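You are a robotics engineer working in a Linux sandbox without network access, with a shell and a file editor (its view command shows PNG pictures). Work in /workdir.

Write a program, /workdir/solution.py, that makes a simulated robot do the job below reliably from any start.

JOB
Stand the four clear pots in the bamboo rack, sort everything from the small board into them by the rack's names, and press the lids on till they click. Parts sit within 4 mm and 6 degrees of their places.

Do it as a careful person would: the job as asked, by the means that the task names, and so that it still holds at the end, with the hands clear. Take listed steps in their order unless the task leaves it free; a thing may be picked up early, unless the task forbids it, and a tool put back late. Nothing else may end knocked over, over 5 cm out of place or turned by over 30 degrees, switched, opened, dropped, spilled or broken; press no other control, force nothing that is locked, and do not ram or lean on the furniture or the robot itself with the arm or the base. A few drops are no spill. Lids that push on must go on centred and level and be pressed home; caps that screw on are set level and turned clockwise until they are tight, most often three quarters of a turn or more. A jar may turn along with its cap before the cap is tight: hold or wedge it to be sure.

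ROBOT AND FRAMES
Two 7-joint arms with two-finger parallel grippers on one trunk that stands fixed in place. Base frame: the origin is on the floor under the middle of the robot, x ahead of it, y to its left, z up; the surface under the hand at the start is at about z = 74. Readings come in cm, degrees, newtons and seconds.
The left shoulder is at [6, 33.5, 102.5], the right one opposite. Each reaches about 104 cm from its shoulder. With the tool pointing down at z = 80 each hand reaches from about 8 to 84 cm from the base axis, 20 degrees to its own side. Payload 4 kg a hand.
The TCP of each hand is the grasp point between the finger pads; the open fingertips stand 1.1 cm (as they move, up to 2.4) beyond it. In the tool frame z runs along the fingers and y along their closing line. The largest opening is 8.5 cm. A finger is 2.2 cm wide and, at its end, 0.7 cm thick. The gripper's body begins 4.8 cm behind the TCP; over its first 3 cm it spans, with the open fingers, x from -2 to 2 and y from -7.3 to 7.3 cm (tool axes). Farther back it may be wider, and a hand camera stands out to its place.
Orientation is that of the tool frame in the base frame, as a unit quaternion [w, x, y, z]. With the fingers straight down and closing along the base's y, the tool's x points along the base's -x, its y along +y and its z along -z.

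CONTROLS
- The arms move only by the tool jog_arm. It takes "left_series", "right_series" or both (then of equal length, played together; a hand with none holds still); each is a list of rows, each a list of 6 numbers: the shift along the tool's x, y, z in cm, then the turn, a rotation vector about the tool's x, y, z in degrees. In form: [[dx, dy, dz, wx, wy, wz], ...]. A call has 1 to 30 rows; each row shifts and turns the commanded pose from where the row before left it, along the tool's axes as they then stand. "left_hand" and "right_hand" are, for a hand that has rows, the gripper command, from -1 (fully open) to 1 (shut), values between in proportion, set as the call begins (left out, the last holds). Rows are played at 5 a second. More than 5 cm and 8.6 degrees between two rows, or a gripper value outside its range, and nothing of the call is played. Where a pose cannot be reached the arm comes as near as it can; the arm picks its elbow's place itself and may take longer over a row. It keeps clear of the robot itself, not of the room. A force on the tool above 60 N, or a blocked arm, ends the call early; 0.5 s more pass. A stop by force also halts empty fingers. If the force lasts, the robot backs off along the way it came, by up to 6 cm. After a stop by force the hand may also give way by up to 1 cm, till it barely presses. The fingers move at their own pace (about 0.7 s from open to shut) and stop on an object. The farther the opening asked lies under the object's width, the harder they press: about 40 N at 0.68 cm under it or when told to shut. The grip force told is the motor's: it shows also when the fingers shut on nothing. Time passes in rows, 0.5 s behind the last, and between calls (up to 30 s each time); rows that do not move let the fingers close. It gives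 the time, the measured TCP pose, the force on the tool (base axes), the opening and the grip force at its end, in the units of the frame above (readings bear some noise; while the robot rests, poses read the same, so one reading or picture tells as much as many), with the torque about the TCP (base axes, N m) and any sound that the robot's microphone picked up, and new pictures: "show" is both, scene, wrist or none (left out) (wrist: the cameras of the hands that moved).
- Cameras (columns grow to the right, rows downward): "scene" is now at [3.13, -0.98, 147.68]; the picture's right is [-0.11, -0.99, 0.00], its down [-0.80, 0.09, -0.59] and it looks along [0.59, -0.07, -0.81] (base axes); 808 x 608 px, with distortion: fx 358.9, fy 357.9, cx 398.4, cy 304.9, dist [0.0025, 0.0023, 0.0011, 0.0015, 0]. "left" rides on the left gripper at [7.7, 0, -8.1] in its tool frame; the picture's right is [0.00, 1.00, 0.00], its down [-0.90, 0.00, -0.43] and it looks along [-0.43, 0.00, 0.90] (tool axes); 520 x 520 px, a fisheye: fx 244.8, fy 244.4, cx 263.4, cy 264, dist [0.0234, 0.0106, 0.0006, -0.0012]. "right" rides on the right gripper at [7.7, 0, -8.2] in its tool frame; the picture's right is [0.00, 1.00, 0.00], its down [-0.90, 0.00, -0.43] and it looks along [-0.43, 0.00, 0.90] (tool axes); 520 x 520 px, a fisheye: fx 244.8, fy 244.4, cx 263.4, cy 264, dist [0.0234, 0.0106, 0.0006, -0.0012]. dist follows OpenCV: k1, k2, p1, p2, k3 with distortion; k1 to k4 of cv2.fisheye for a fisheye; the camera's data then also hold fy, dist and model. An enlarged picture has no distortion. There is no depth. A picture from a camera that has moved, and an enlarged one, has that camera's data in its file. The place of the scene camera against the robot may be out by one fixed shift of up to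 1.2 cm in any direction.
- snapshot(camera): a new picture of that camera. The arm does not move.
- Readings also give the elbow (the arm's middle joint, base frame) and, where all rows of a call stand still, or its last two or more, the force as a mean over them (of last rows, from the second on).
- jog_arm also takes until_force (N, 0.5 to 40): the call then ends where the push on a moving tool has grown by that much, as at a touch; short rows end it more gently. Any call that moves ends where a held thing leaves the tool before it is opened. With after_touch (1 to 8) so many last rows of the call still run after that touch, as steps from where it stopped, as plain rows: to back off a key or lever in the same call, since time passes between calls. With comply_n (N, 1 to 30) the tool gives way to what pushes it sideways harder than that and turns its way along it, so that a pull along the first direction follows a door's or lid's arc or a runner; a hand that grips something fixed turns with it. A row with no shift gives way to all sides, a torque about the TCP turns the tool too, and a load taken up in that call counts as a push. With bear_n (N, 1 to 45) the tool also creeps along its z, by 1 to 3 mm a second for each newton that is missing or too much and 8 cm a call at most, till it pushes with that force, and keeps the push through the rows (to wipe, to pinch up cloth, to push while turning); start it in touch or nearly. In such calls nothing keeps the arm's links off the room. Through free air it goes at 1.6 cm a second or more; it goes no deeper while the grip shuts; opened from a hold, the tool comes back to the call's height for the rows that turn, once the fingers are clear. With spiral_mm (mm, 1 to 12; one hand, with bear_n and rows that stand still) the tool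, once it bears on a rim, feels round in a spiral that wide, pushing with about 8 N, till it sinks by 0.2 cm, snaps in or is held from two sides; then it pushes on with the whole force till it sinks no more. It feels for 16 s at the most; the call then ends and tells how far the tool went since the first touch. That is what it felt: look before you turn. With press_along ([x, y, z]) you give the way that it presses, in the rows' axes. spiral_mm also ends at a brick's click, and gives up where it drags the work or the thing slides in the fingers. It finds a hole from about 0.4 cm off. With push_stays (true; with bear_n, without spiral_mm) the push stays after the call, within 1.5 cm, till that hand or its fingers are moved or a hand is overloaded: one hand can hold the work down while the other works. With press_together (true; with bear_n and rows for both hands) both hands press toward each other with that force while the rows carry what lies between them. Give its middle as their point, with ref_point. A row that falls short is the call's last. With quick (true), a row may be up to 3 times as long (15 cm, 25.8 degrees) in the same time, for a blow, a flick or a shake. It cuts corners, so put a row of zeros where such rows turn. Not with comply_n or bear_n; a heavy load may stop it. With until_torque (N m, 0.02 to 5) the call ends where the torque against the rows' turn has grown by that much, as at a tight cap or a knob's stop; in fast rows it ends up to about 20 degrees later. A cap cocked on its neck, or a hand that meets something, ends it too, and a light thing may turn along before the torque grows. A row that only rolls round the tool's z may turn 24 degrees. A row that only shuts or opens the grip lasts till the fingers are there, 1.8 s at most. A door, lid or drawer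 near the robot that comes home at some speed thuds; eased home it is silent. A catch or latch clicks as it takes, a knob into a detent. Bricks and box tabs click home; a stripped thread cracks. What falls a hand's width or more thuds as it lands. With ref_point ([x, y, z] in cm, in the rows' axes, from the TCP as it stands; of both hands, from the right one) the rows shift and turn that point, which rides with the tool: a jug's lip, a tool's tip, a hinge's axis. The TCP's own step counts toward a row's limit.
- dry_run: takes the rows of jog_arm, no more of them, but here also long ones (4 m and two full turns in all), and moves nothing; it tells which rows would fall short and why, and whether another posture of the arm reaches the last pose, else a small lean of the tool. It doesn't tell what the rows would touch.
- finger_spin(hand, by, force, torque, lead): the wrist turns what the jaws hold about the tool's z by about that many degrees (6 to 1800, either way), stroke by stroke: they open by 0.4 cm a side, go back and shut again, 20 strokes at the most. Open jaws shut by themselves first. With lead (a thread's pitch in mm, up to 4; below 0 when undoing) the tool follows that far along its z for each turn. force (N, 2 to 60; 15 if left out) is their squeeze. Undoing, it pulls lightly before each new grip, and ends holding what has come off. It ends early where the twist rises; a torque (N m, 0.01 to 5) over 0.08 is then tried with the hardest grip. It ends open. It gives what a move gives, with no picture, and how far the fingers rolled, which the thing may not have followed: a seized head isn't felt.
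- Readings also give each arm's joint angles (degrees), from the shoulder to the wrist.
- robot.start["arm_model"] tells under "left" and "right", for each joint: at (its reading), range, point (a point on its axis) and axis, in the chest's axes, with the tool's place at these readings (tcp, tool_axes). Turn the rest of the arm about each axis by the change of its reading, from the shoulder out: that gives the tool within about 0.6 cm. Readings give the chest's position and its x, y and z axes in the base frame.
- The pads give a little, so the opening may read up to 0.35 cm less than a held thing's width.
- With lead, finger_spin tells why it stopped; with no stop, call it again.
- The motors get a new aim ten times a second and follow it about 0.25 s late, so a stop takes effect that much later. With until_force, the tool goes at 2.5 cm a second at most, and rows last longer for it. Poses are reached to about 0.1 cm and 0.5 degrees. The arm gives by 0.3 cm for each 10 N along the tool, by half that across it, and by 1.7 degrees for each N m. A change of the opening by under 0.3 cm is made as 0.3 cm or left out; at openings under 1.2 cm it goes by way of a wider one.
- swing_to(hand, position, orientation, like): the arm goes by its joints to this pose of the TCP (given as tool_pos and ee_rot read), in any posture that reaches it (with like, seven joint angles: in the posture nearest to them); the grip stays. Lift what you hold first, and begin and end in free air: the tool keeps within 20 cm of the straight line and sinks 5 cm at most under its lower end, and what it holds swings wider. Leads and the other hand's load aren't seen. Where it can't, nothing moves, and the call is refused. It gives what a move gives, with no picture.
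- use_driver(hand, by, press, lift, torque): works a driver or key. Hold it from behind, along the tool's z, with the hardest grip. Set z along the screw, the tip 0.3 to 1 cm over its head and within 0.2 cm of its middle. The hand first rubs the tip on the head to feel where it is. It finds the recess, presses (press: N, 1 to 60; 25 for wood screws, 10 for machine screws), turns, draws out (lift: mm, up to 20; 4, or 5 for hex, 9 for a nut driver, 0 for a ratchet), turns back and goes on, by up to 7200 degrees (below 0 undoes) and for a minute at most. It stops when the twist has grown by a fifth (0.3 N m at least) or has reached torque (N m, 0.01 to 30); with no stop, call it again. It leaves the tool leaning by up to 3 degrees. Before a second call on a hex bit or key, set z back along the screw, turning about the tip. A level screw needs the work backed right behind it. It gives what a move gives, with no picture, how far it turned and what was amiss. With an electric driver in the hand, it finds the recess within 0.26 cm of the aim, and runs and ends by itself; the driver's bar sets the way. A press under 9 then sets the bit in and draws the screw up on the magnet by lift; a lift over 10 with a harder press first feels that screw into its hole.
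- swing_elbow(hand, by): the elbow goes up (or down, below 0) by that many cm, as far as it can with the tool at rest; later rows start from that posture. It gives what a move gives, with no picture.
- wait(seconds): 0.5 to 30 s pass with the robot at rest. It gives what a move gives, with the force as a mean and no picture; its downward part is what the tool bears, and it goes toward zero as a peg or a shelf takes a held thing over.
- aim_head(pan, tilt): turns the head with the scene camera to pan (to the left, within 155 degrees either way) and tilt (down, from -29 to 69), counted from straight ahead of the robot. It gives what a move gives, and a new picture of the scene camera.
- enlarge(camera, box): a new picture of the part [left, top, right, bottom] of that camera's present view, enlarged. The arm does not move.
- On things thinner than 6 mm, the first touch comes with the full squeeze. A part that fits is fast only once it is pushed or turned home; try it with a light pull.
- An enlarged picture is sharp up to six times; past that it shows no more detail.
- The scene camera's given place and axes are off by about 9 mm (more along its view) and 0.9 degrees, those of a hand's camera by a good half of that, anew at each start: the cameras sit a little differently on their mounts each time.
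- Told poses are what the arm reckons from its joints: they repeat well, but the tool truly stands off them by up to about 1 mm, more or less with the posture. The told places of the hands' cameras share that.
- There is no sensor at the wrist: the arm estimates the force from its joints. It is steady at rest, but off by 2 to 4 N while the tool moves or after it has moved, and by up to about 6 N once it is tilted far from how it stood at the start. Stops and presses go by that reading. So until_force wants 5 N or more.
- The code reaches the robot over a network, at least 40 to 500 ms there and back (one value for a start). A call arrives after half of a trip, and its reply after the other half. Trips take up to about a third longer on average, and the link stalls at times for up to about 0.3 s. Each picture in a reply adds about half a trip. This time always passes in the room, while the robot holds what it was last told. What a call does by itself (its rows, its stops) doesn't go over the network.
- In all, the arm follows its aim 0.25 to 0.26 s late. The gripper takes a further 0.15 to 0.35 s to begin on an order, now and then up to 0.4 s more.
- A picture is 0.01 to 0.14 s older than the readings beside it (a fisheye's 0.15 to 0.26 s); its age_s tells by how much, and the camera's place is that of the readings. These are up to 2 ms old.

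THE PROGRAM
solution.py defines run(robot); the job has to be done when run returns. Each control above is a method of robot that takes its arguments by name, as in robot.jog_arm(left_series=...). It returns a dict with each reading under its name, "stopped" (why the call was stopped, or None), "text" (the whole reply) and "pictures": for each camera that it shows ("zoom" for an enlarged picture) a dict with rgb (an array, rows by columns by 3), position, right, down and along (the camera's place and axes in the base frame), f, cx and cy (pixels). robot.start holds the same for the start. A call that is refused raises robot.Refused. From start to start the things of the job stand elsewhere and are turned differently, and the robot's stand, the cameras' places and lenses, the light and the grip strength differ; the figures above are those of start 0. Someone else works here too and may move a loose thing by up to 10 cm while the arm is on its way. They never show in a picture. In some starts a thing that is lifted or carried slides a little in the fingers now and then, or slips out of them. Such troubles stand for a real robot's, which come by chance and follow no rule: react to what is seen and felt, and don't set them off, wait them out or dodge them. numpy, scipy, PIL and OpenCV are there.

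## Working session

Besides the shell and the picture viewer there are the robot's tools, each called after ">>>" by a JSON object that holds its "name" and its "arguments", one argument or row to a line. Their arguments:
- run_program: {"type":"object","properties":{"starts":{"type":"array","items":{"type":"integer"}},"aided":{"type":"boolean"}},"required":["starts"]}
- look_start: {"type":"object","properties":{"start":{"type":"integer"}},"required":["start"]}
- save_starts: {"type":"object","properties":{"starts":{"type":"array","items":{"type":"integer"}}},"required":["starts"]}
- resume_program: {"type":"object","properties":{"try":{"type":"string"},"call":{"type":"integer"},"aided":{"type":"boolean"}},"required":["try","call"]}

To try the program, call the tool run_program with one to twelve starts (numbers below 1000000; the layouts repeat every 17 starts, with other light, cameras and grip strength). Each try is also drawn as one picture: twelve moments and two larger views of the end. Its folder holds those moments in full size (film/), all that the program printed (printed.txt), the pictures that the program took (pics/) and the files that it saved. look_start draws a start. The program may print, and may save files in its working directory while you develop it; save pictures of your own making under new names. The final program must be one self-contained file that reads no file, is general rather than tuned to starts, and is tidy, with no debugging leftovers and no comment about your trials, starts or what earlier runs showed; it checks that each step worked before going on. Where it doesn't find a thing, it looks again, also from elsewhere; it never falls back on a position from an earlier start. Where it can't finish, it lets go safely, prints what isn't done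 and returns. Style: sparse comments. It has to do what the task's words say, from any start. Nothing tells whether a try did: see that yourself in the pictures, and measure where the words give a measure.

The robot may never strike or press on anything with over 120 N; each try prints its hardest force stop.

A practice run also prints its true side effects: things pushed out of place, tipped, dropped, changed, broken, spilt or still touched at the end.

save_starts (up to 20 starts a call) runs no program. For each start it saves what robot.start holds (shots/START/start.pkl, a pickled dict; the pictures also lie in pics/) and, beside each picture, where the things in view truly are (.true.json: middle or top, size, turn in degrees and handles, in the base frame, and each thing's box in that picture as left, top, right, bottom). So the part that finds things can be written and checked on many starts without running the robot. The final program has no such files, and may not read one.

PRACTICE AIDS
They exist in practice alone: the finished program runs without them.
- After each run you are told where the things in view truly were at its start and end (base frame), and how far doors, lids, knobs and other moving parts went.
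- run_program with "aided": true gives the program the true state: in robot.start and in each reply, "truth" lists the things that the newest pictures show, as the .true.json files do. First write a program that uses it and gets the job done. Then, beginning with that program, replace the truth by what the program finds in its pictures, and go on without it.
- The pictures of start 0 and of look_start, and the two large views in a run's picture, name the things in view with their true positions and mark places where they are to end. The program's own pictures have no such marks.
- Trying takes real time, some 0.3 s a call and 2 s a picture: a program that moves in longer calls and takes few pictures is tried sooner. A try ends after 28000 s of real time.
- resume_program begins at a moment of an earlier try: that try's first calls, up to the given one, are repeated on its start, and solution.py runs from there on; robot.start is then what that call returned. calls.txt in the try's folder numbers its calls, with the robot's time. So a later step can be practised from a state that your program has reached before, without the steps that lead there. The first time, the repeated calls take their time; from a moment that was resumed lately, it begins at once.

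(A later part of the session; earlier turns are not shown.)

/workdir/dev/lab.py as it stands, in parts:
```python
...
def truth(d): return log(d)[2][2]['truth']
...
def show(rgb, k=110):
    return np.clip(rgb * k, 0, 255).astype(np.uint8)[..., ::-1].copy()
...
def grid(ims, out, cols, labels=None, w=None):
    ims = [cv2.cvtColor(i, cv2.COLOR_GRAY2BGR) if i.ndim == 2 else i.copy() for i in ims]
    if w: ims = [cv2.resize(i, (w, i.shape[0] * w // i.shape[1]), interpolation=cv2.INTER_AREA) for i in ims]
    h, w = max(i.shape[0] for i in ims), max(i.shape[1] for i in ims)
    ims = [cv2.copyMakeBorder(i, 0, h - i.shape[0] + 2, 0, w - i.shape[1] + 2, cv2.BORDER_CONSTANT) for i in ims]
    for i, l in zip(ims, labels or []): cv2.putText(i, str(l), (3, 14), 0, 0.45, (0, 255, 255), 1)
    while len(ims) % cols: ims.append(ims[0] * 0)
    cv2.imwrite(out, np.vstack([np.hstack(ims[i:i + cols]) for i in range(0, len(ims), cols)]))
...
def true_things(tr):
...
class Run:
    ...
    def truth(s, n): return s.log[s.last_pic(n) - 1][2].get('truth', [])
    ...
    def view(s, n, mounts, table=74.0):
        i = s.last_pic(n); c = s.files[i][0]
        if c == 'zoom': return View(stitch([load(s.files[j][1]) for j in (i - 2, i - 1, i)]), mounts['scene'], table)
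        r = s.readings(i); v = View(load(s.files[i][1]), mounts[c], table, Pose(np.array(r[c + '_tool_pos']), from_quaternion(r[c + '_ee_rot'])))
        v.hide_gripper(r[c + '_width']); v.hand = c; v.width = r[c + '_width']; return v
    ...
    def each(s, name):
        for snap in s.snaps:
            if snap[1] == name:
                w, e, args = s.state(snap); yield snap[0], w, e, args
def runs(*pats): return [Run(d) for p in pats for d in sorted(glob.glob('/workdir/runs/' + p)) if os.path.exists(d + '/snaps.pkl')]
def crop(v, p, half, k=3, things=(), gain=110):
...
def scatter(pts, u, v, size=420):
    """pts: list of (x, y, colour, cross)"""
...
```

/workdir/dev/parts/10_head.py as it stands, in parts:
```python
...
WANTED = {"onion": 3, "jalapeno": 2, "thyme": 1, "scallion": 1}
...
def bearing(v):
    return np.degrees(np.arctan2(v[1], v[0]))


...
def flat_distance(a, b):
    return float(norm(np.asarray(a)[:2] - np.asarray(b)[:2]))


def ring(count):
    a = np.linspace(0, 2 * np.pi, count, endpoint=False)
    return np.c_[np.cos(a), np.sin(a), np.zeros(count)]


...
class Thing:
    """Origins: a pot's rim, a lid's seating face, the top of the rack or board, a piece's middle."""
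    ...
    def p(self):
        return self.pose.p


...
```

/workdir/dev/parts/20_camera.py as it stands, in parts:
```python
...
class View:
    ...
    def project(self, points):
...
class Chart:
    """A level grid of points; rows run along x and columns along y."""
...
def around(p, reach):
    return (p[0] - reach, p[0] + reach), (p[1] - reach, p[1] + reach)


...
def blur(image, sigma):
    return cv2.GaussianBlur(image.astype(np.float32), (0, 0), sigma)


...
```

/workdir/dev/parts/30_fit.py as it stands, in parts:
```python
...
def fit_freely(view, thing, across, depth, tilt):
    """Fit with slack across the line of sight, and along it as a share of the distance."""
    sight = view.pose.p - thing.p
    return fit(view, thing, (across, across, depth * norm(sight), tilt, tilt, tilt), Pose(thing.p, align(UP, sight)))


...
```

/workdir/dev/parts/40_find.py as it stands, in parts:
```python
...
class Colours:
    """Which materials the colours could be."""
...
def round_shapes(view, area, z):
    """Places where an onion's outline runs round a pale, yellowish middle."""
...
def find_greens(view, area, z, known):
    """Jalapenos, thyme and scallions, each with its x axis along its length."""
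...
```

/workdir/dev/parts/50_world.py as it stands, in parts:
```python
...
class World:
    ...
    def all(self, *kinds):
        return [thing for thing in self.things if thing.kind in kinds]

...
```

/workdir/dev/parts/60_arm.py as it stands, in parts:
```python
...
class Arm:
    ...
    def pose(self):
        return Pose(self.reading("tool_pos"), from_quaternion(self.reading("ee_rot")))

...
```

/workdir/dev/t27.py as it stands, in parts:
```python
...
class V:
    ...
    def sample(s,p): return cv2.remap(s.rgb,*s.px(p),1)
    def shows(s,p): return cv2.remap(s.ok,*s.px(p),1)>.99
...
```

View /workdir/dev/m0.png

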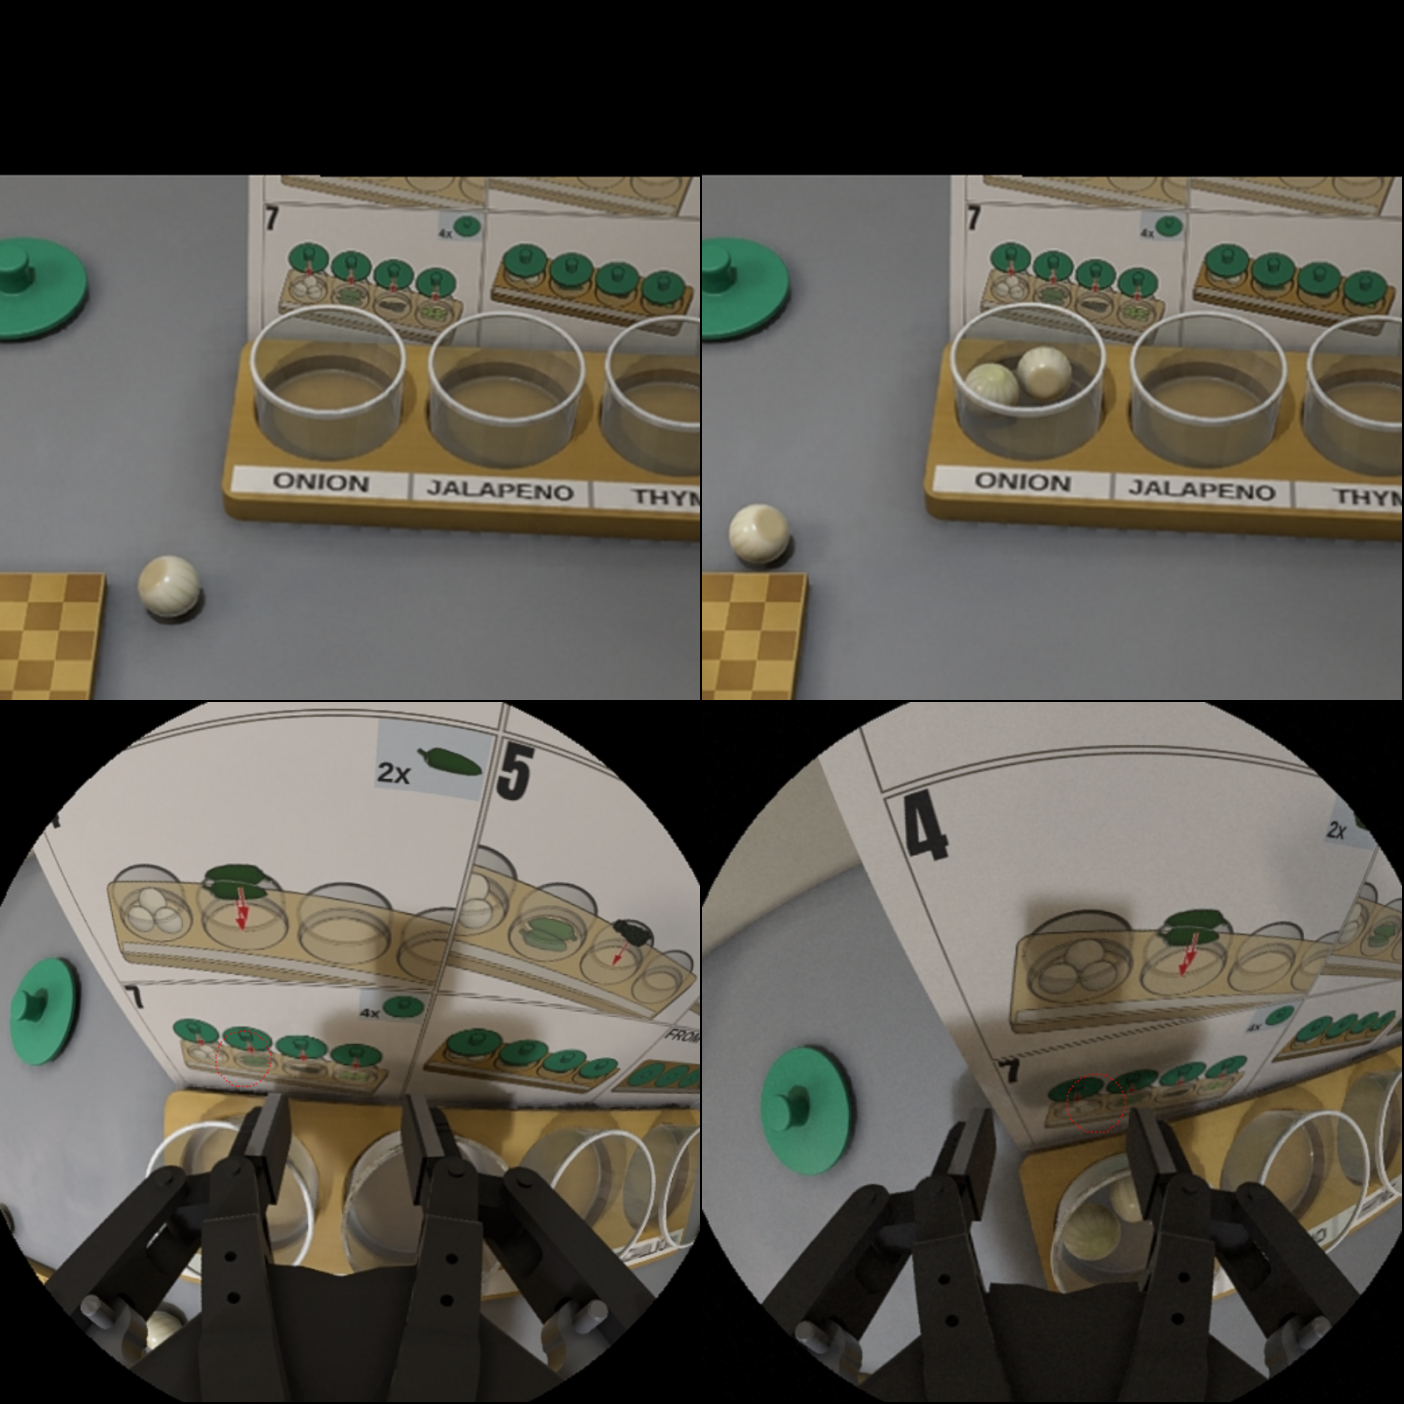

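```bash
cd /workdir/dev; cat > t34.py <<'EOF'
from lab import *
r=Run('028_start34')
ims=[]
for n,w,e,a in r.each('survey'):
    if n in (26,67,115):
        v=r.view(n+4,e.mounts,w.table)
        im=show(v.rgb)
        for x in (75,78):
            for q in v.project(np.array([[x,y,74.] for y in np.arange(-40,12,1.)])): cv2.circle(im,tuple(int(t) for t in q),1,(0,0,255) if x==75 else (255,0,0),-1)
        ims.append(im[:700])
grid(ims,'m0.png',1,w=1300)
EOF
python t34.py; cat ../runs/028_start34/printed.txt | tail -20; ls ../runs/028_start34; sed -n 20,40p ../runs/028_start34/notes.txt | cut -c1-250
```

```text
Setback: the rack is not where it was seen.
Setback: there is no way to carry the pot.
Setback: there is no way to carry the pot.
Setback: the pot has to be tried afresh.
Setback: the onion is not where it was seen.
Setback: the onion slipped out of the fingers.
Setback: the onion has to be tried afresh.
Setback: the onion is not where it was seen.
Setback: the onion is not where it was seen.
Setback: the onion lies too high for the lid.
Setback: the onion has to be tried afresh.
Setback: the jalapeno slipped out of the fingers.
Setback: the jalapeno has to be tried afresh.
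Setback: the scallion does not stay put.
Not done: sorting the onion, the lid for onion.
calls 371 t=869.9 real 1046s cpu 268s
calls.txt
film
film.png
log.pkl
notes.txt
pics
printed.txt
snaps.pkl
solution.py
start.pkl
[54] carry (right, [[61.1  -7.84 79.94  0.  ]]) -> [57.01 -8.13 79.92]y-85 at [56.99 -8.08 82.77]y-85 w0.48 gf35 F[-1.4 -1.4 -0.9]  j[ 39.  48.  24.  79. -21.  57.  84.]
[55] check_grip (load(pot [-0.05  4.1   0.03])) ->  pot@[61.23 -7.69 81.14]tilt3 err[ 0.13 -0.09] z78.5 t4
[59] find_seat (1, load(pot [0.04 4.23 1.69])) SETBACK the rack is not where it was seen
[59] stand_pot (right, 1) SETBACK the rack is not where it was seen
[59] carry (right, [[72.77 -8.95 79.94  0.  ]]) SETBACK there is no way to carry the pot
[59] stand_pot (right, 1) SETBACK there is no way to carry the pot
[59] carry (right, [[72.77 -8.95 79.94  0.  ]]) SETBACK there is no way to carry the pot
[59] stand_pot (right, 1) SETBACK there is no way to carry the pot
[59] do (pot, 1) SETBACK the pot has to be tried afresh
[61] carry (right, ..) -> [40.44 -9.13 80.91]y-75r4p0 at [40.42 -9.13 84.22]y-76r3p0 w0.48 gf35 F[ 0.6 -1.9  0.4]  j[ 51.  30.  22. 112. -16.  38.  85.]
[62] feel ([40.44 -9.13 80.61]y-75r4p0) -> 0.17 at [40.46 -9.02 80.78]y-75r4p-0 w0.48 gf36 F[-0.1 -1.4  4.3] 
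[64] put_aside (right) ->  
[71] survey () -> view table 74.04 rack@[ 71.4  -13.99  76.04]yaw-93 err[ 0.   -0.09] z75.0 t0; pot@[73.47  1.3  79.94]tilt0 err[0.07 0.  ] z77.3 t0; pot@[ 40.01 -31.68  79.34]tilt0 err[ 0.01 -0.08] z76.7 t0; pot@[ 42.99 -19.62  79.34]tilt0 err[-0.01
[71] choose (pot@[44.65 -7.92 79.34]tilt0, [[72.76 -8.96 79.94  0.  ]]) -> (right, <c0.0 [ 41.61 -10.97  79.04]y-45 o2.3>) 
[73] locate (pot@[44.65 -7.92 79.34]tilt0) ->  pot@[44.71 -7.9  79.34]tilt0 err[ 0.11 -0.  ] z76.7 t0
[73] choose (pot@[44.71 -7.9  79.34]tilt0, [[72.76 -8.96 79.94  0.  ]], (right)) -> (right, <c0.0 [ 41.67 -10.94  79.04]y-45 o2.3>) 
[75] feel ([ 41.67 -10.94  79.04]y-45) -> -0.04 at [ 41.6  -10.96  79.  ]y-45 w2.40 gf0 F[ 2.  -1.3  0.8] 
[79] carry (right, [[72.76 -8.96 79.94  0.  ]]) -> [ 68.72 -10.01  79.93]y-75 at [ 68.61 -10.07  82.64]y-75 w0.48 gf35 F[ 0.  -2.4 -0.8]  j[ 28.  61.  24.  48. -22.  74.  95.]
[80] check_grip (load(pot [-0.03  4.18  0.02])) ->  pot@[72.74 -9.08 82.82]tilt3 err[0.14 0.02] z80.1 t3
[80] find_seat (1, load(pot [-0.12  4.25 -0.16])) -> [72.83 -8.95 79.94] rack err[ 0.11 -0.1 ] z75.0 t0 pot err[0.23 0.15] z80.1 t3
[82] check_grip (load(pot [-0.12  4.25 -0.16])) ->  pot@[73.15 -8.88 82.97]tilt3 err[0.15 0.02] z80.2 t3
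```

View /workdir/dev/m0.png

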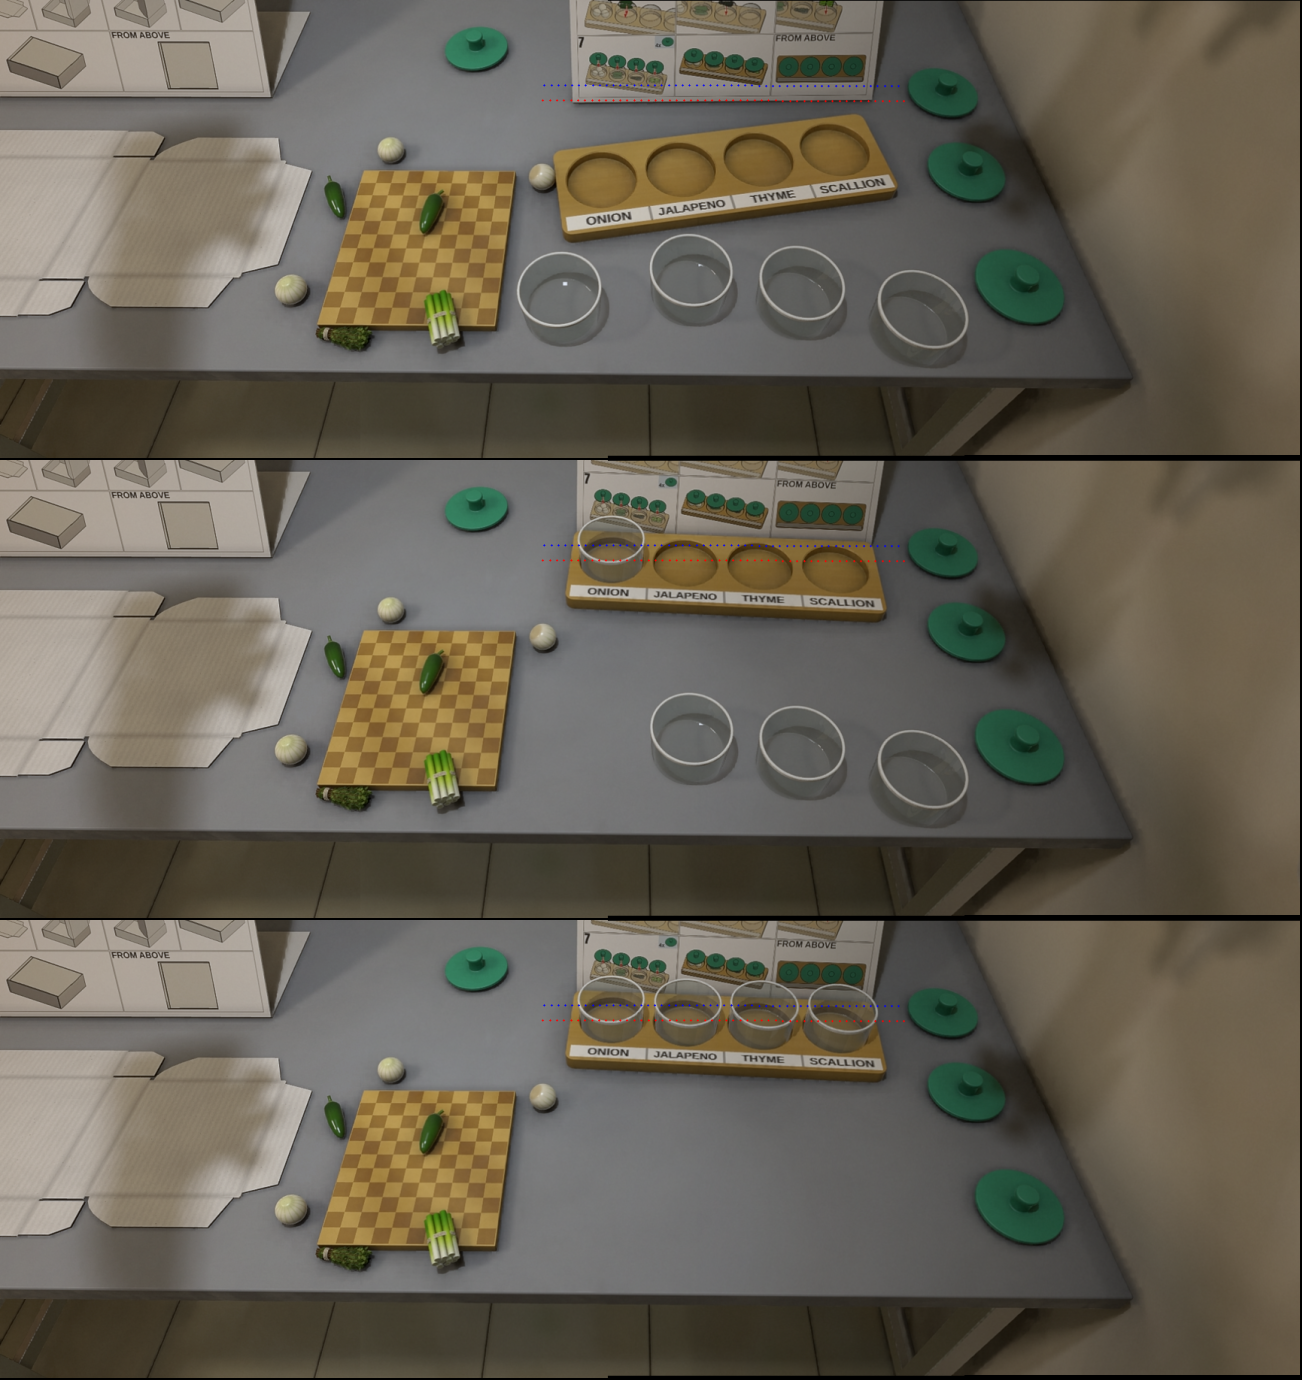

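```bash
cd /workdir/dev; grep -n -i "onion" ../runs/028_start40/notes.txt | sed -e 's/pot@[^;]*; //g' -e 's/lid@[^;]*; //g' | cut -c1-520 | sed -n 3,60p; grep -h check_grip ../runs/01[89]_start*/notes.txt | head -3
```

```text
46:[90] survey () -> view table 74.07 rack@[ 65.45 -12.84  76.07]yaw-95 err[-0.05 -0.04] z75.0 t0; scallion@[46.38 19.37 76.52]yaw150 err[-0.12 -0.13] z76.4 t0; thyme@[66.06 36.58 74.97]yaw25 err[-0.14 -0.22] z74.9 t0; jalapeno@[76.27 31.34 75.07]yaw-45 err[-0.13 -0.16] z75.0 t0; jalapeno@[49.54 36.82 75.07]yaw-80 err[-0.36 -0.18] z75.0 t0; onion@[47.95 26.31 77.07]yaw-0 err[-0.35 -0.19] z77.0 t0; onion@[62.04 13.7  77.07]yaw0 err[-0.36 -0.1 ] z77.0 t0; onion@[82.27 21.23 75.67]yaw0 err[-0.43 -0.07] z75.6 t0
58:[108] survey () -> view table 74.07 rack@[ 65.44 -12.84  76.07]yaw-95 err[-0.06 -0.04] z75.0 t0; scallion@[46.38 19.37 76.52]yaw150 err[-0.12 -0.13] z76.4 t0; thyme@[66.06 36.58 74.97]yaw25 err[-0.14 -0.22] z74.9 t0; jalapeno@[76.31 31.26 75.07]yaw-45 err[-0.09 -0.24] z75.0 t0; jalapeno@[49.54 36.82 75.07]yaw-75 err[-0.36 -0.18] z75.0 t0; onion@[47.95 26.31 77.07]yaw-0 err[-0.35 -0.19] z77.0 t0; onion@[62.04 13.7  77.07]yaw0 err[-0.36 -0.1 ] z77.0 t0; onion@[82.27 21.23 75.67]yaw0 err[-0.43 -0.07] z75.6 t0
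59:[108] choose (onion@[62.04 13.7  77.07]yaw0, ..) -> (left, <c0.0 [62.31 14.18 78.56]y60 o5.2>) 
60:[110] locate (onion@[62.04 13.7  77.07]yaw0) ->  onion@[62.54 14.08 75.67]yaw-0 err[0.14 0.28] z77.0 t0
61:[110] choose (onion@[62.54 14.08 75.67]yaw-0, .., (left)) -> (left, <c3.0 [63.1  14.09 77.33]y15r15p-0 o5.2>) 
62:[112] locate (onion@[62.54 14.08 75.67]yaw-0) ->  onion@[62.65 14.09 75.67]yaw-0 err[0.25 0.29] z77.0 t0
63:[112] choose (onion@[62.65 14.09 75.67]yaw-0, .., (left)) -> (left, <c3.0 [63.21 14.1  77.33]y15r15p-0 o5.2>) 
67:[118] find_seat (0, load(onion [ 0.53 -0.    1.8 ])) -> [68.05  2.18 79.97] rack err[-0.05 -0.11] z75.0 t0 pot err[-0.05 -0.02] z77.3 t0
69:[123] inspect (0) -> (onion) onion@[69.56  0.62 76.67]yaw0 err[ 0.06 -0.08] z76.7 t41
71:[123] do (onion, 0) ->  
72:[123] choose (onion@[82.27 21.23 75.67]yaw0, ..) -> (left, <c1.9 [82.04 21.37 77.24]y150r0p30 o5.2>) 
73:[125] locate (onion@[82.27 21.23 75.67]yaw0) ->  onion@[82.65 21.25 75.67]yaw-0 err[-0.05 -0.05] z75.6 t0
74:[125] choose (onion@[82.65 21.25 75.67]yaw-0, .., (left)) -> (left, <c1.9 [82.41 21.39 77.24]y150r0p30 o5.2>) 
77:[129] FAULT drop onion [82.41 21.45 79.83]y150r-0p30 1/23
78:[133] sort_piece (left, 0) SETBACK the onion slipped out of the fingers
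79:[133] do (onion, 0) SETBACK the onion has to be tried afresh
80:[141] survey () -> view table 74.07 rack@[ 65.44 -12.84  76.07]yaw-95 err[-0.06 -0.04] z75.0 t0; onion@[69.54  0.69 76.67]yaw0 err[ 0.04 -0.01] z76.7 t41; scallion@[46.38 19.37 76.52]yaw150 err[-0.12 -0.13] z76.4 t0; thyme@[66.06 36.58 74.97]yaw25 err[-0.14 -0.22] z74.9 t0; jalapeno@[76.18 31.43 75.07]yaw-45 err[-0.22 -0.07] z75.0 t0; jalapeno@[49.54 36.82 75.07]yaw-75 err[-0.36 -0.18] z75.0 t0; onion@[47.94 26.31 77.07]yaw-0 err[-0.36 -0.19] z77.0 t0; onion@[80.28 19.96 75.67]yaw-0 err[-0.12  0.06] z75.5 t114
81:[141] choose (onion@[80.28 19.96 75.67]yaw-0, ..) -> (left, <c1.3 [80.42 19.92 77.25]y165r0p15 o5.2>) 
82:[143] locate (onion@[80.28 19.96 75.67]yaw-0) ->  onion@[80.51 19.92 75.67]yaw-0 err[0.11 0.02] z75.5 t114
83:[143] choose (onion@[80.51 19.92 75.67]yaw-0, .., (left)) -> (left, <c1.4 [80.65 19.88 77.25]y165r0p15 o5.2>) 
87:[149] find_seat (0, load(onion [-0.57 -0.    1.52])) -> [68.03  2.13 79.97] rack err[-0.1  -0.11] z75.0 t0 pot err[-0.07 -0.07] z77.3 t0
89:[154] inspect (0) -> (onion, onion) onion@[69.52  0.56 76.67]yaw-0 err[ 0.02 -0.14] z76.7 t41; onion@[67.97  4.26 76.67]yaw0 err[ 0.07 -0.24] z76.5 t114
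91:[154] do (onion, 0) ->  
92:[154] choose (onion@[47.94 26.31 77.07]yaw-0, ..) -> (left, <c0.0 [47.94 26.86 78.56]y90 o5.2>) 
93:[156] locate (onion@[47.94 26.31 77.07]yaw-0) ->  onion@[48.17 26.23 77.07]yaw-0 err[-0.13 -0.27] z77.0 t0
94:[156] choose (onion@[48.17 26.23 77.07]yaw-0, .., (left)) -> (left, <c0.0 [48.17 26.78 78.56]y90 o5.2>) 
98:[163] carry (left, ..) SETBACK the onion slipped out of the fingers
99:[163] sort_piece (left, 0) SETBACK the onion slipped out of the fingers
100:[163] do (onion, 0) SETBACK the onion has to be tried afresh
101:[170] survey () -> view table 74.07 rack@[ 65.44 -12.84  76.07]yaw-95 err[-0.06 -0.04] z75.0 t0; onion@[69.52  0.64 76.67]yaw0 err[ 0.02 -0.06] z76.7 t41; onion@[67.95  4.34 76.67]yaw0 err[ 0.05 -0.16] z76.5 t114; scallion@[46.38 19.37 76.52]yaw150 err[-0.12 -0.13] z76.4 t0; thyme@[66.06 36.58 74.97]yaw25 err[-0.14 -0.22] z74.9 t0; jalapeno@[76.23 31.34 75.07]yaw-45 err[-0.17 -0.16] z75.0 t0; jalapeno@[49.54 36.82 75.07]yaw-75 err[-0.36 -0.18] z75.0 t0; onion@[59.09 17.89 77.07]yaw-0 err[-0.31 -0.11] z76.9 t143
102:[170] choose (onion@[59.09 17.89 77.07]yaw-0, ..) -> (left, <c0.0 [58.82 17.41 78.56]y60 o5.2>) 
103:[172] locate (onion@[59.09 17.89 77.07]yaw-0) SETBACK the onion is not where it was seen
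104:[172] do (onion, 0) SETBACK the onion is not where it was seen
105:[179] survey () -> view table 74.07 rack@[ 65.44 -12.84  76.07]yaw-95 err[-0.06 -0.04] z75.0 t0; onion@[69.52  0.64 76.67]yaw0 err[ 0.02 -0.06] z76.7 t41; onion@[67.96  4.34 76.67]yaw0 err[ 0.06 -0.16] z76.5 t114; scallion@[46.38 19.37 76.52]yaw150 err[-0.12 -0.13] z76.4 t0; thyme@[66.06 36.58 74.97]yaw25 err[-0.14 -0.22] z74.9 t0; jalapeno@[76.23 31.25 75.07]yaw-45 err[-0.17 -0.25] z75.0 t0; jalapeno@[49.54 36.82 75.07]yaw-75 err[-0.36 -0.18] z75.0 t0; onion@[59.09 17.88 77.07]yaw0 err[-0.31 -0.12] z76.9 t143
106:[179] choose (onion@[59.09 17.88 77.07]yaw0, ..) -> (left, <c0.0 [58.82 17.4  78.56]y60 o5.2>) 
107:[181] locate (onion@[59.09 17.88 77.07]yaw0) SETBACK the onion is not where it was seen
108:[181] do (onion, 0) SETBACK the onion is not where it was seen
109:[188] survey () -> view table 74.07 rack@[ 65.44 -12.84  76.07]yaw-95 err[-0.06 -0.04] z75.0 t0; onion@[69.52  0.64 76.67]yaw0 err[ 0.02 -0.06] z76.7 t41; onion@[67.96  4.34 76.67]yaw0 err[ 0.06 -0.16] z76.5 t114; scallion@[46.38 19.37 76.52]yaw150 err[-0.12 -0.13] z76.4 t0; thyme@[66.06 36.58 74.97]yaw25 err[-0.14 -0.22] z74.9 t0; jalapeno@[76.18 31.43 75.07]yaw-45 err[-0.22 -0.07] z75.0 t0; jalapeno@[49.54 36.82 75.07]yaw-75 err[-0.36 -0.18] z75.0 t0
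110:[190] inspect (0) -> (onion, onion) onion@[67.94  4.35 76.67]yaw0 err[ 0.04 -0.15] z76.5 t114; onion@[69.51  0.61 76.67]yaw-0 err[ 0.01 -0.09] z76.7 t41
114:[199] search (onion) ->  
115:[199] do (onion, 0) ->  
116:[199] choose (onion@[59.35 17.83 77.07]yaw0, ..) -> (left, <c0.0 [59.08 17.36 78.56]y60 o5.2>) 
117:[201] locate (onion@[59.35 17.83 77.07]yaw0) SETBACK the onion is not where it was seen
118:[201] do (onion, 0) SETBACK the onion is not where it was seen
119:[208] survey () -> view table 74.07 rack@[ 65.44 -12.84  76.07]yaw-95 err[-0.06 -0.04] z75.0 t0; onion@[67.94  4.35 76.67]yaw0 err[ 0.04 -0.15] z76.5 t114; onion@[69.51  0.61 76.67]yaw0 err[ 0.01 -0.09] z76.7 t41; scallion@[46.38 19.37 76.52]yaw150 err[-0.12 -0.13] z76.4 t0; thyme@[66.06 36.58 74.97]yaw25 err[-0.14 -0.22] z74.9 t0; jalapeno@[76.18 31.43 75.07]yaw-45 err[-0.22 -0.07] z75.0 t0; jalapeno@[49.54 36.82 75.07]yaw-75 err[-0.36 -0.18] z75.0 t0
139:[239] survey () -> view table 74.07 rack@[ 65.44 -12.84  76.07]yaw-95 err[-0.06 -0.04] z75.0 t0; onion@[67.94  4.35 76.67]yaw0 err[ 0.04 -0.15] z76.5 t114; onion@[69.51  0.61 76.67]yaw0 err[ 0.01 -0.09] z76.7 t41; jalapeno@[67.67 -6.8  76.07]yaw-35 err[-0.03 -0.3 ] z76.0 t0; scallion@[46.38 19.37 76.52]yaw150 err[-0.12 -0.13] z76.4 t0; thyme@[66.06 36.58 74.97]yaw25 err[-0.14 -0.22] z74.9 t0; jalapeno@[55.03 -0.77 75.07]yaw-85 err[-0.17 -0.27] z75.0 t0
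161:[269] survey () -> view table 74.07 rack@[ 65.44 -12.84  76.07]yaw-95 err[-0.06 -0.04] z75.0 t0; onion@[67.94  4.35 76.67]yaw0 err[ 0.04 -0.15] z76.5 t114; onion@[69.51  0.61 76.67]yaw0 err[ 0.01 -0.09] z76.7 t41; jalapeno@[67.5  -6.5  76.07]yaw-35 err[-0.2 -0. ] z76.0 t0; jalapeno@[65.53 -8.86 76.07]yaw-50 err[-0.07 -0.06] z76.1 t64; scallion@[46.38 19.37 76.52]yaw150 err[-0.12 -0.13] z76.4 t0; thyme@[65.62 34.59 74.97]yaw0 err[-0.28 -0.41] z74.9 t0
169:[284] survey () -> view table 74.07 rack@[ 65.44 -12.84  76.07]yaw-95 err[-0.06 -0.04] z75.0 t0; onion@[67.94  4.35 76.67]yaw0 err[ 0.04 -0.15] z76.5 t114; onion@[69.51  0.61 76.67]yaw0 err[ 0.01 -0.09] z76.7 t41; jalapeno@[67.5  -6.5  76.07]yaw-35 err[-0.2 -0. ] z76.0 t0; jalapeno@[65.53 -8.86 76.07]yaw-50 err[-0.07 -0.06] z76.1 t64; scallion@[46.97 19.5  76.52]yaw150 err[-0.03 -0.1 ] z76.4 t0; thyme@[65.87 34.72 74.97]yaw0 err[-0.23 -0.08] z74.9 t0
175:[293] survey () -> view table 74.07 rack@[ 65.44 -12.84  76.07]yaw-95 err[-0.06 -0.04] z75.0 t0; onion@[67.94  4.35 76.67]yaw0 err[ 0.04 -0.15] z76.5 t114; onion@[69.51  0.61 76.67]yaw0 err[ 0.01 -0.09] z76.7 t41; jalapeno@[67.5  -6.5  76.07]yaw-35 err[-0.2 -0. ] z76.0 t0; jalapeno@[65.53 -8.86 76.07]yaw-50 err[-0.07 -0.06] z76.1 t64; scallion@[46.97 19.5  76.52]yaw150 err[-0.03 -0.1 ] z76.4 t0; thyme@[65.87 34.72 74.97]yaw0 err[-0.23 -0.08] z74.9 t0
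199:[327] survey () -> view table 74.07 rack@[ 65.44 -12.84  76.07]yaw-95 err[-0.06 -0.04] z75.0 t0; onion@[67.94  4.35 76.67]yaw0 err[ 0.04 -0.15] z76.5 t114; onion@[69.51  0.61 76.67]yaw0 err[ 0.01 -0.09] z76.7 t41; jalapeno@[67.5  -6.5  76.07]yaw-35 err[-0.2 -0. ] z76.0 t0; jalapeno@[65.53 -8.86 76.07]yaw-50 err[-0.07 -0.06] z76.1 t64; thyme@[ 66.4  -17.94  75.97]yaw140 err[0.1  0.06] z75.9 t0; scallion@[ 65.19 -27.24  76.12]yaw75 err[0.09 0.16] z76.0 t0; lid@[ 84.59 -41.84  74.67]tilt0 err[0.09 0.06] z75.6 t0
219:[360] survey () -> view table 74.07 rack@[ 65.47 -12.86  76.07]yaw-95 err[-0.13 -0.06] z75.0 t0; onion@[67.97  4.33 76.67]yaw0 err[ 0.07 -0.17] z76.5 t114; onion@[69.54  0.6  76.67]yaw0 err[ 0.04 -0.1 ] z76.7 t41; jalapeno@[67.53 -6.52 76.07]yaw-35 err[-0.17  0.08] z76.0 t0; jalapeno@[65.56 -8.88 76.07]yaw-50 err[-0.14  0.62] z76.1 t64; thyme@[ 66.43 -17.96  75.97]yaw140 err[0.13 0.04] z75.9 t0; scallion@[ 65.21 -27.25  76.12]yaw75 err[0.11 0.15] z76.0 t0; lid@[ 63.63 -45.48  74.67]tilt0 err[ 0.03 -0.08] z75.6 
246:[399] survey () -> view table 74.07 rack@[ 65.51 -12.89  76.07]yaw-95 err[-0.09 -0.09] z75.0 t0; onion@[67.99  4.31 76.67]yaw0 err[ 0.09 -0.19] z76.5 t114; onion@[69.57  0.57 76.67]yaw0 err[ 0.07 -0.13] z76.7 t41; jalapeno@[67.56 -6.54 76.07]yaw-35 err[-0.14  0.06] z76.0 t0; jalapeno@[65.59 -8.91 76.07]yaw-50 err[-0.11  0.59] z76.1 t64; thyme@[ 66.47 -17.99  75.97]yaw140 err[ 0.27 -0.19] z75.9 t0; scallion@[ 65.26 -27.28  76.12]yaw75 err[-0.04  0.12] z76.0 t0; lid@[73.47 21.62 74.67]tilt0 err[-0.23  0.02] z75.6
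[39] check_grip (load(pot [ 0.01  4.11 -0.04])) ->  pot@[59.36  2.35 82.87]tilt3 err[0.06 0.05] z80.2 t3
[53] check_grip (load(pot [-0.03  4.23 -0.02])) ->  pot@[60.98 -7.66 82.9 ]tilt3 err[-0.02  0.04] z80.3 t2
[66] check_grip (load(pot [-0.03  4.13  0.03])) ->  pot@[ 62.75 -17.88  82.83]tilt2 err[-0.05  0.02] z80.2 t2
```

```bash
cd /workdir/dev; cat > t34.py <<'EOF'
from lab import *
ims=[]
for pat,N in (('028_start40',172),('028_start40',201),('028_start37',140),('028_start40',110)):
    r=Run(pat)
    for n,w,e,a in r.each('locate'):
        if n!=N: continue
        v=r.view(n,e.mounts,w.table); p=a[0][1]
        T=[u for u in true_things(r.truth(n)) if u.kind=='onion' and flat_distance(u.p,p)<12]
        z=p[2]-1.6
        G=[pose for lift in (0,1.4,2.8) for pose in round_shapes(v,around(p,14),z+lift)]
        print(pat,N,p,[t.p for t in T],'board',w.board.p,bearing(w.board.pose.R[:,0]),len(G))
        for g in [T[0].pose]+[g for g in G if flat_distance(g.p,T[0].p)<3]:
            f=fit_freely(v,Thing('onion',g),0.2,0.03,0); print('   ',(g.p-T[0].p).round(1),(f.pose.p-T[0].p).round(1),round(f.support,2),round(f.shown,2))
        print('  greens',[(g.kind,g.p) for g in find_greens(v,around(p,14),z,w.things)])
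        ims.append(crop(v,T[0].p,110,3,[(T,(0,0,255))]))
grid(ims,'m0.png',2)
EOF
python t34.py
```

```text
028_start40 172 [59.09 17.89 77.07] [array([59.4, 18. , 76.9])] board [55.1  23.3  75.47] 0.23467202962960154 19
    [0. 0. 0.] [-0.3 -0.3  0.4] 0.98 1.0
  greens [('scallion', array([45.99, 19.57, 76.47]))]
028_start40 201 [59.35 17.83 77.07] [array([59.4, 18. , 76.9])] board [55.09 23.3  75.47] 0.2269466110747787 19
    [0. 0. 0.] [-0.3 -0.3  0.4] 0.98 1.0
  greens [('scallion', array([45.99, 19.64, 76.47]))]
028_start37 140 [71.93 25.57 75.63] [array([72.1, 25.7, 75.5])] board [54.67 31.77 75.43] 5.869428287484344 14
    [0. 0. 0.] [-0.2 -0.3  0.3] 0.97 1.0
    [-0.2 -1.5  0.1] [ 0.2 -1.3 -0.1] 0.25 1.0
    [-0.6 -1.9  1.5] [-0.3 -1.7  1.6] 0.23 1.0
    [-1.  -2.3  2.9] [-0.7 -2.4  2.9] 0.24 1.0
  greens [('thyme', array([68.91, 34.96, 75.03]))]
028_start40 110 [62.04 13.7  77.07] [array([62.4, 13.8, 77. ])] board [55.1  23.28 75.47] 0.16328929338083825 21
    [0. 0. 0.] [-0.2 -0.3  0.2] 0.99 1.0
    [-0.2 -0.3  0.1] [-0.2 -0.3  0.2] 0.99 1.0
    [-0.6 -0.7  1.5] [-0.2 -0.3  0.3] 0.98 1.0
    [-1.  -1.7  2.9] [-1.1 -1.7  3.3] 0.56 1.0
  greens []
```

View /workdir/dev/m0.png

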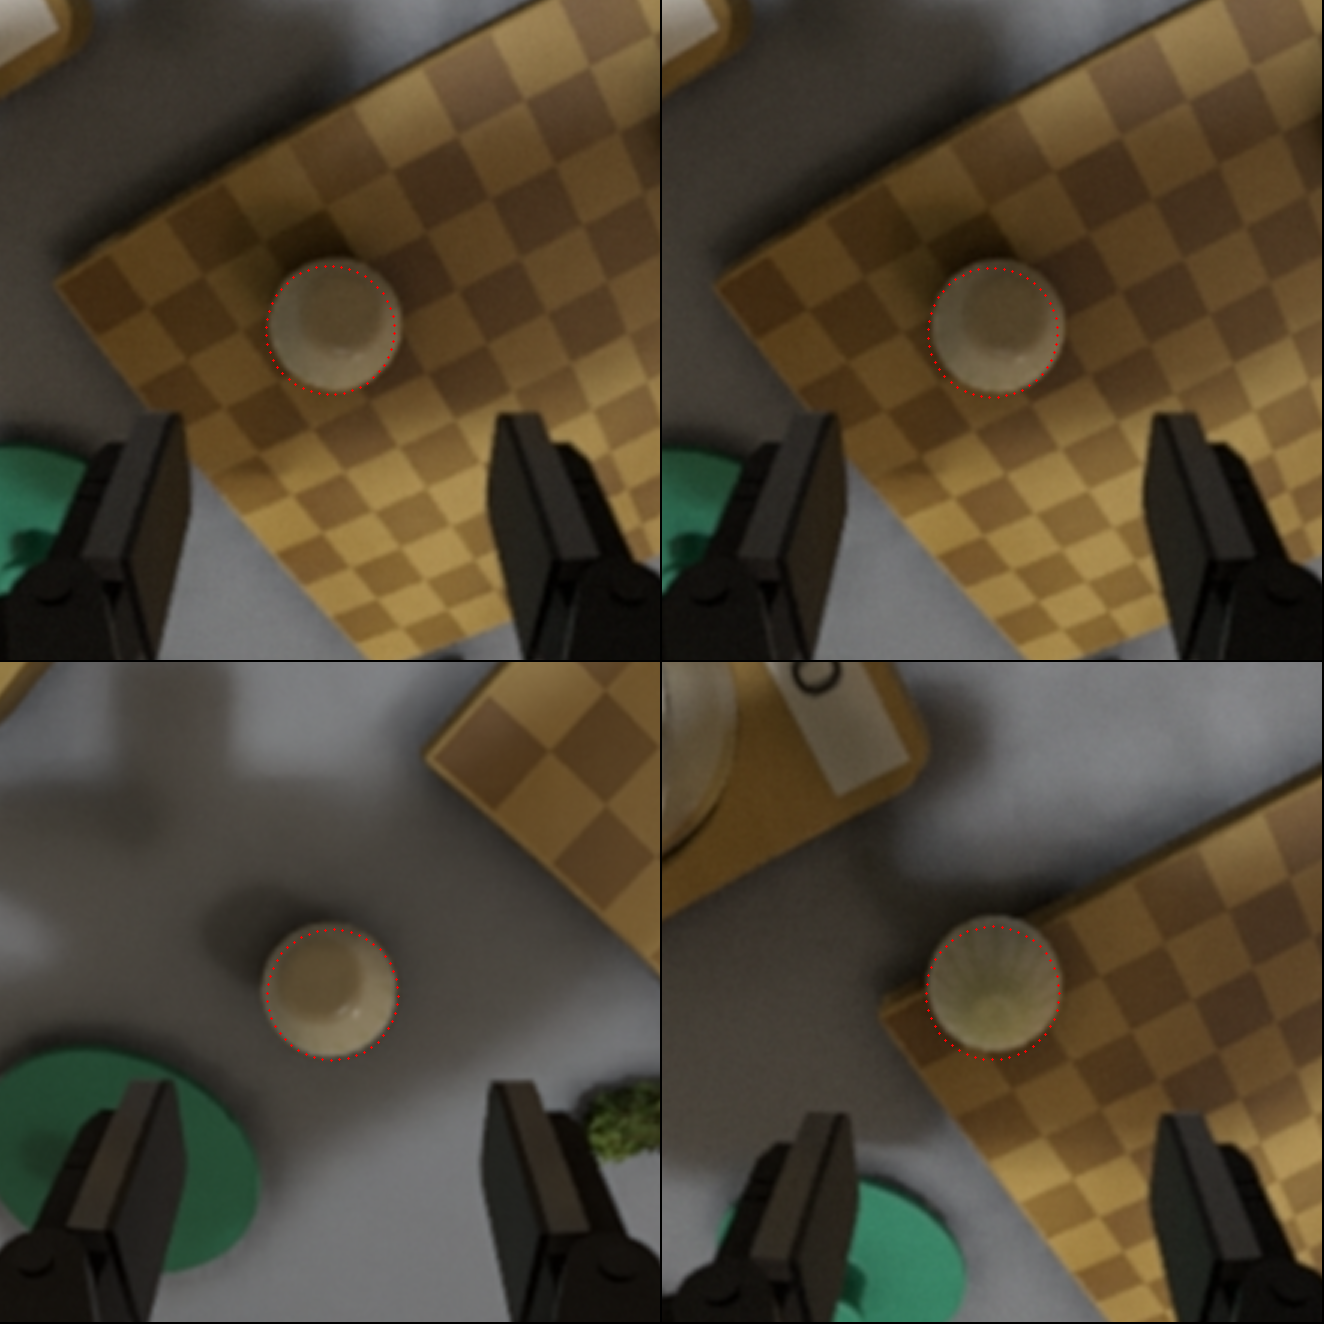

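```bash
cd /workdir/dev; cat > t35.py <<'EOF'
from lab import *
pts=[];low=[]
for r in runs('018*','019*','028*'):
  for name in ('locate','inspect'):
    for n,w,e,a in r.each(name):
        if not (a[0]==0 if name=='inspect' else a[0][0] in WANTED): continue
        v=r.view(n,e.mounts,w.table)
        for u in true_things(r.truth(n)):
            if u.kind!='onion' or norm(u.p-v.pose.p)>26 or not v.shows((u.p+1.2*ring(8))[None]).all(): continue
            f=fit_freely(v,u,0.2,0.03,0)
            if f.support<0.7: continue
            ch=Chart(around(f.pose.p,1.0),f.pose.p[2],0.2); c=Colours(blur(v.sample(ch.points),0.7))
            pts.append((np.median(c.blue),np.median(c.red),(0,0,255) if c.skin.mean()<0.7 else (0,128,0),False))
            if c.skin.mean()<0.7: low.append((r.name,n,name,round(c.skin.mean(),2),round(np.median(c.blue),2),round(np.median(c.red),2),round(np.median(c.light),2)))
        if name=='locate' and w.board:
            for q in w.board.pose@(np.random.default_rng(n).uniform(-8,8,(3,3))*(1,1,0)):
                if v.shows(q[None,None]).all():
                    c=Colours(blur(v.sample(Chart(around(q,1.0),q[2],0.2).points),0.7)); pts.append((np.median(c.blue),np.median(c.red),(255,0,0),True))
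for l in low: print(*l)
print(len(pts))
cv2.imwrite('m0.png',scatter(pts,'blue','red',800))
EOF
python t35.py
```

```text
018s17 145 inspect 0.62 -0.33 0.14 -0.32
028s37 140 locate 0.27 -0.37 0.17 -0.29
028s37 149 locate 0.29 -0.37 0.16 -0.28
028s40 172 locate 0.12 -0.41 0.19 -0.41
028s40 181 locate 0.16 -0.41 0.19 -0.41
028s40 201 locate 0.12 -0.42 0.19 -0.43
605
```

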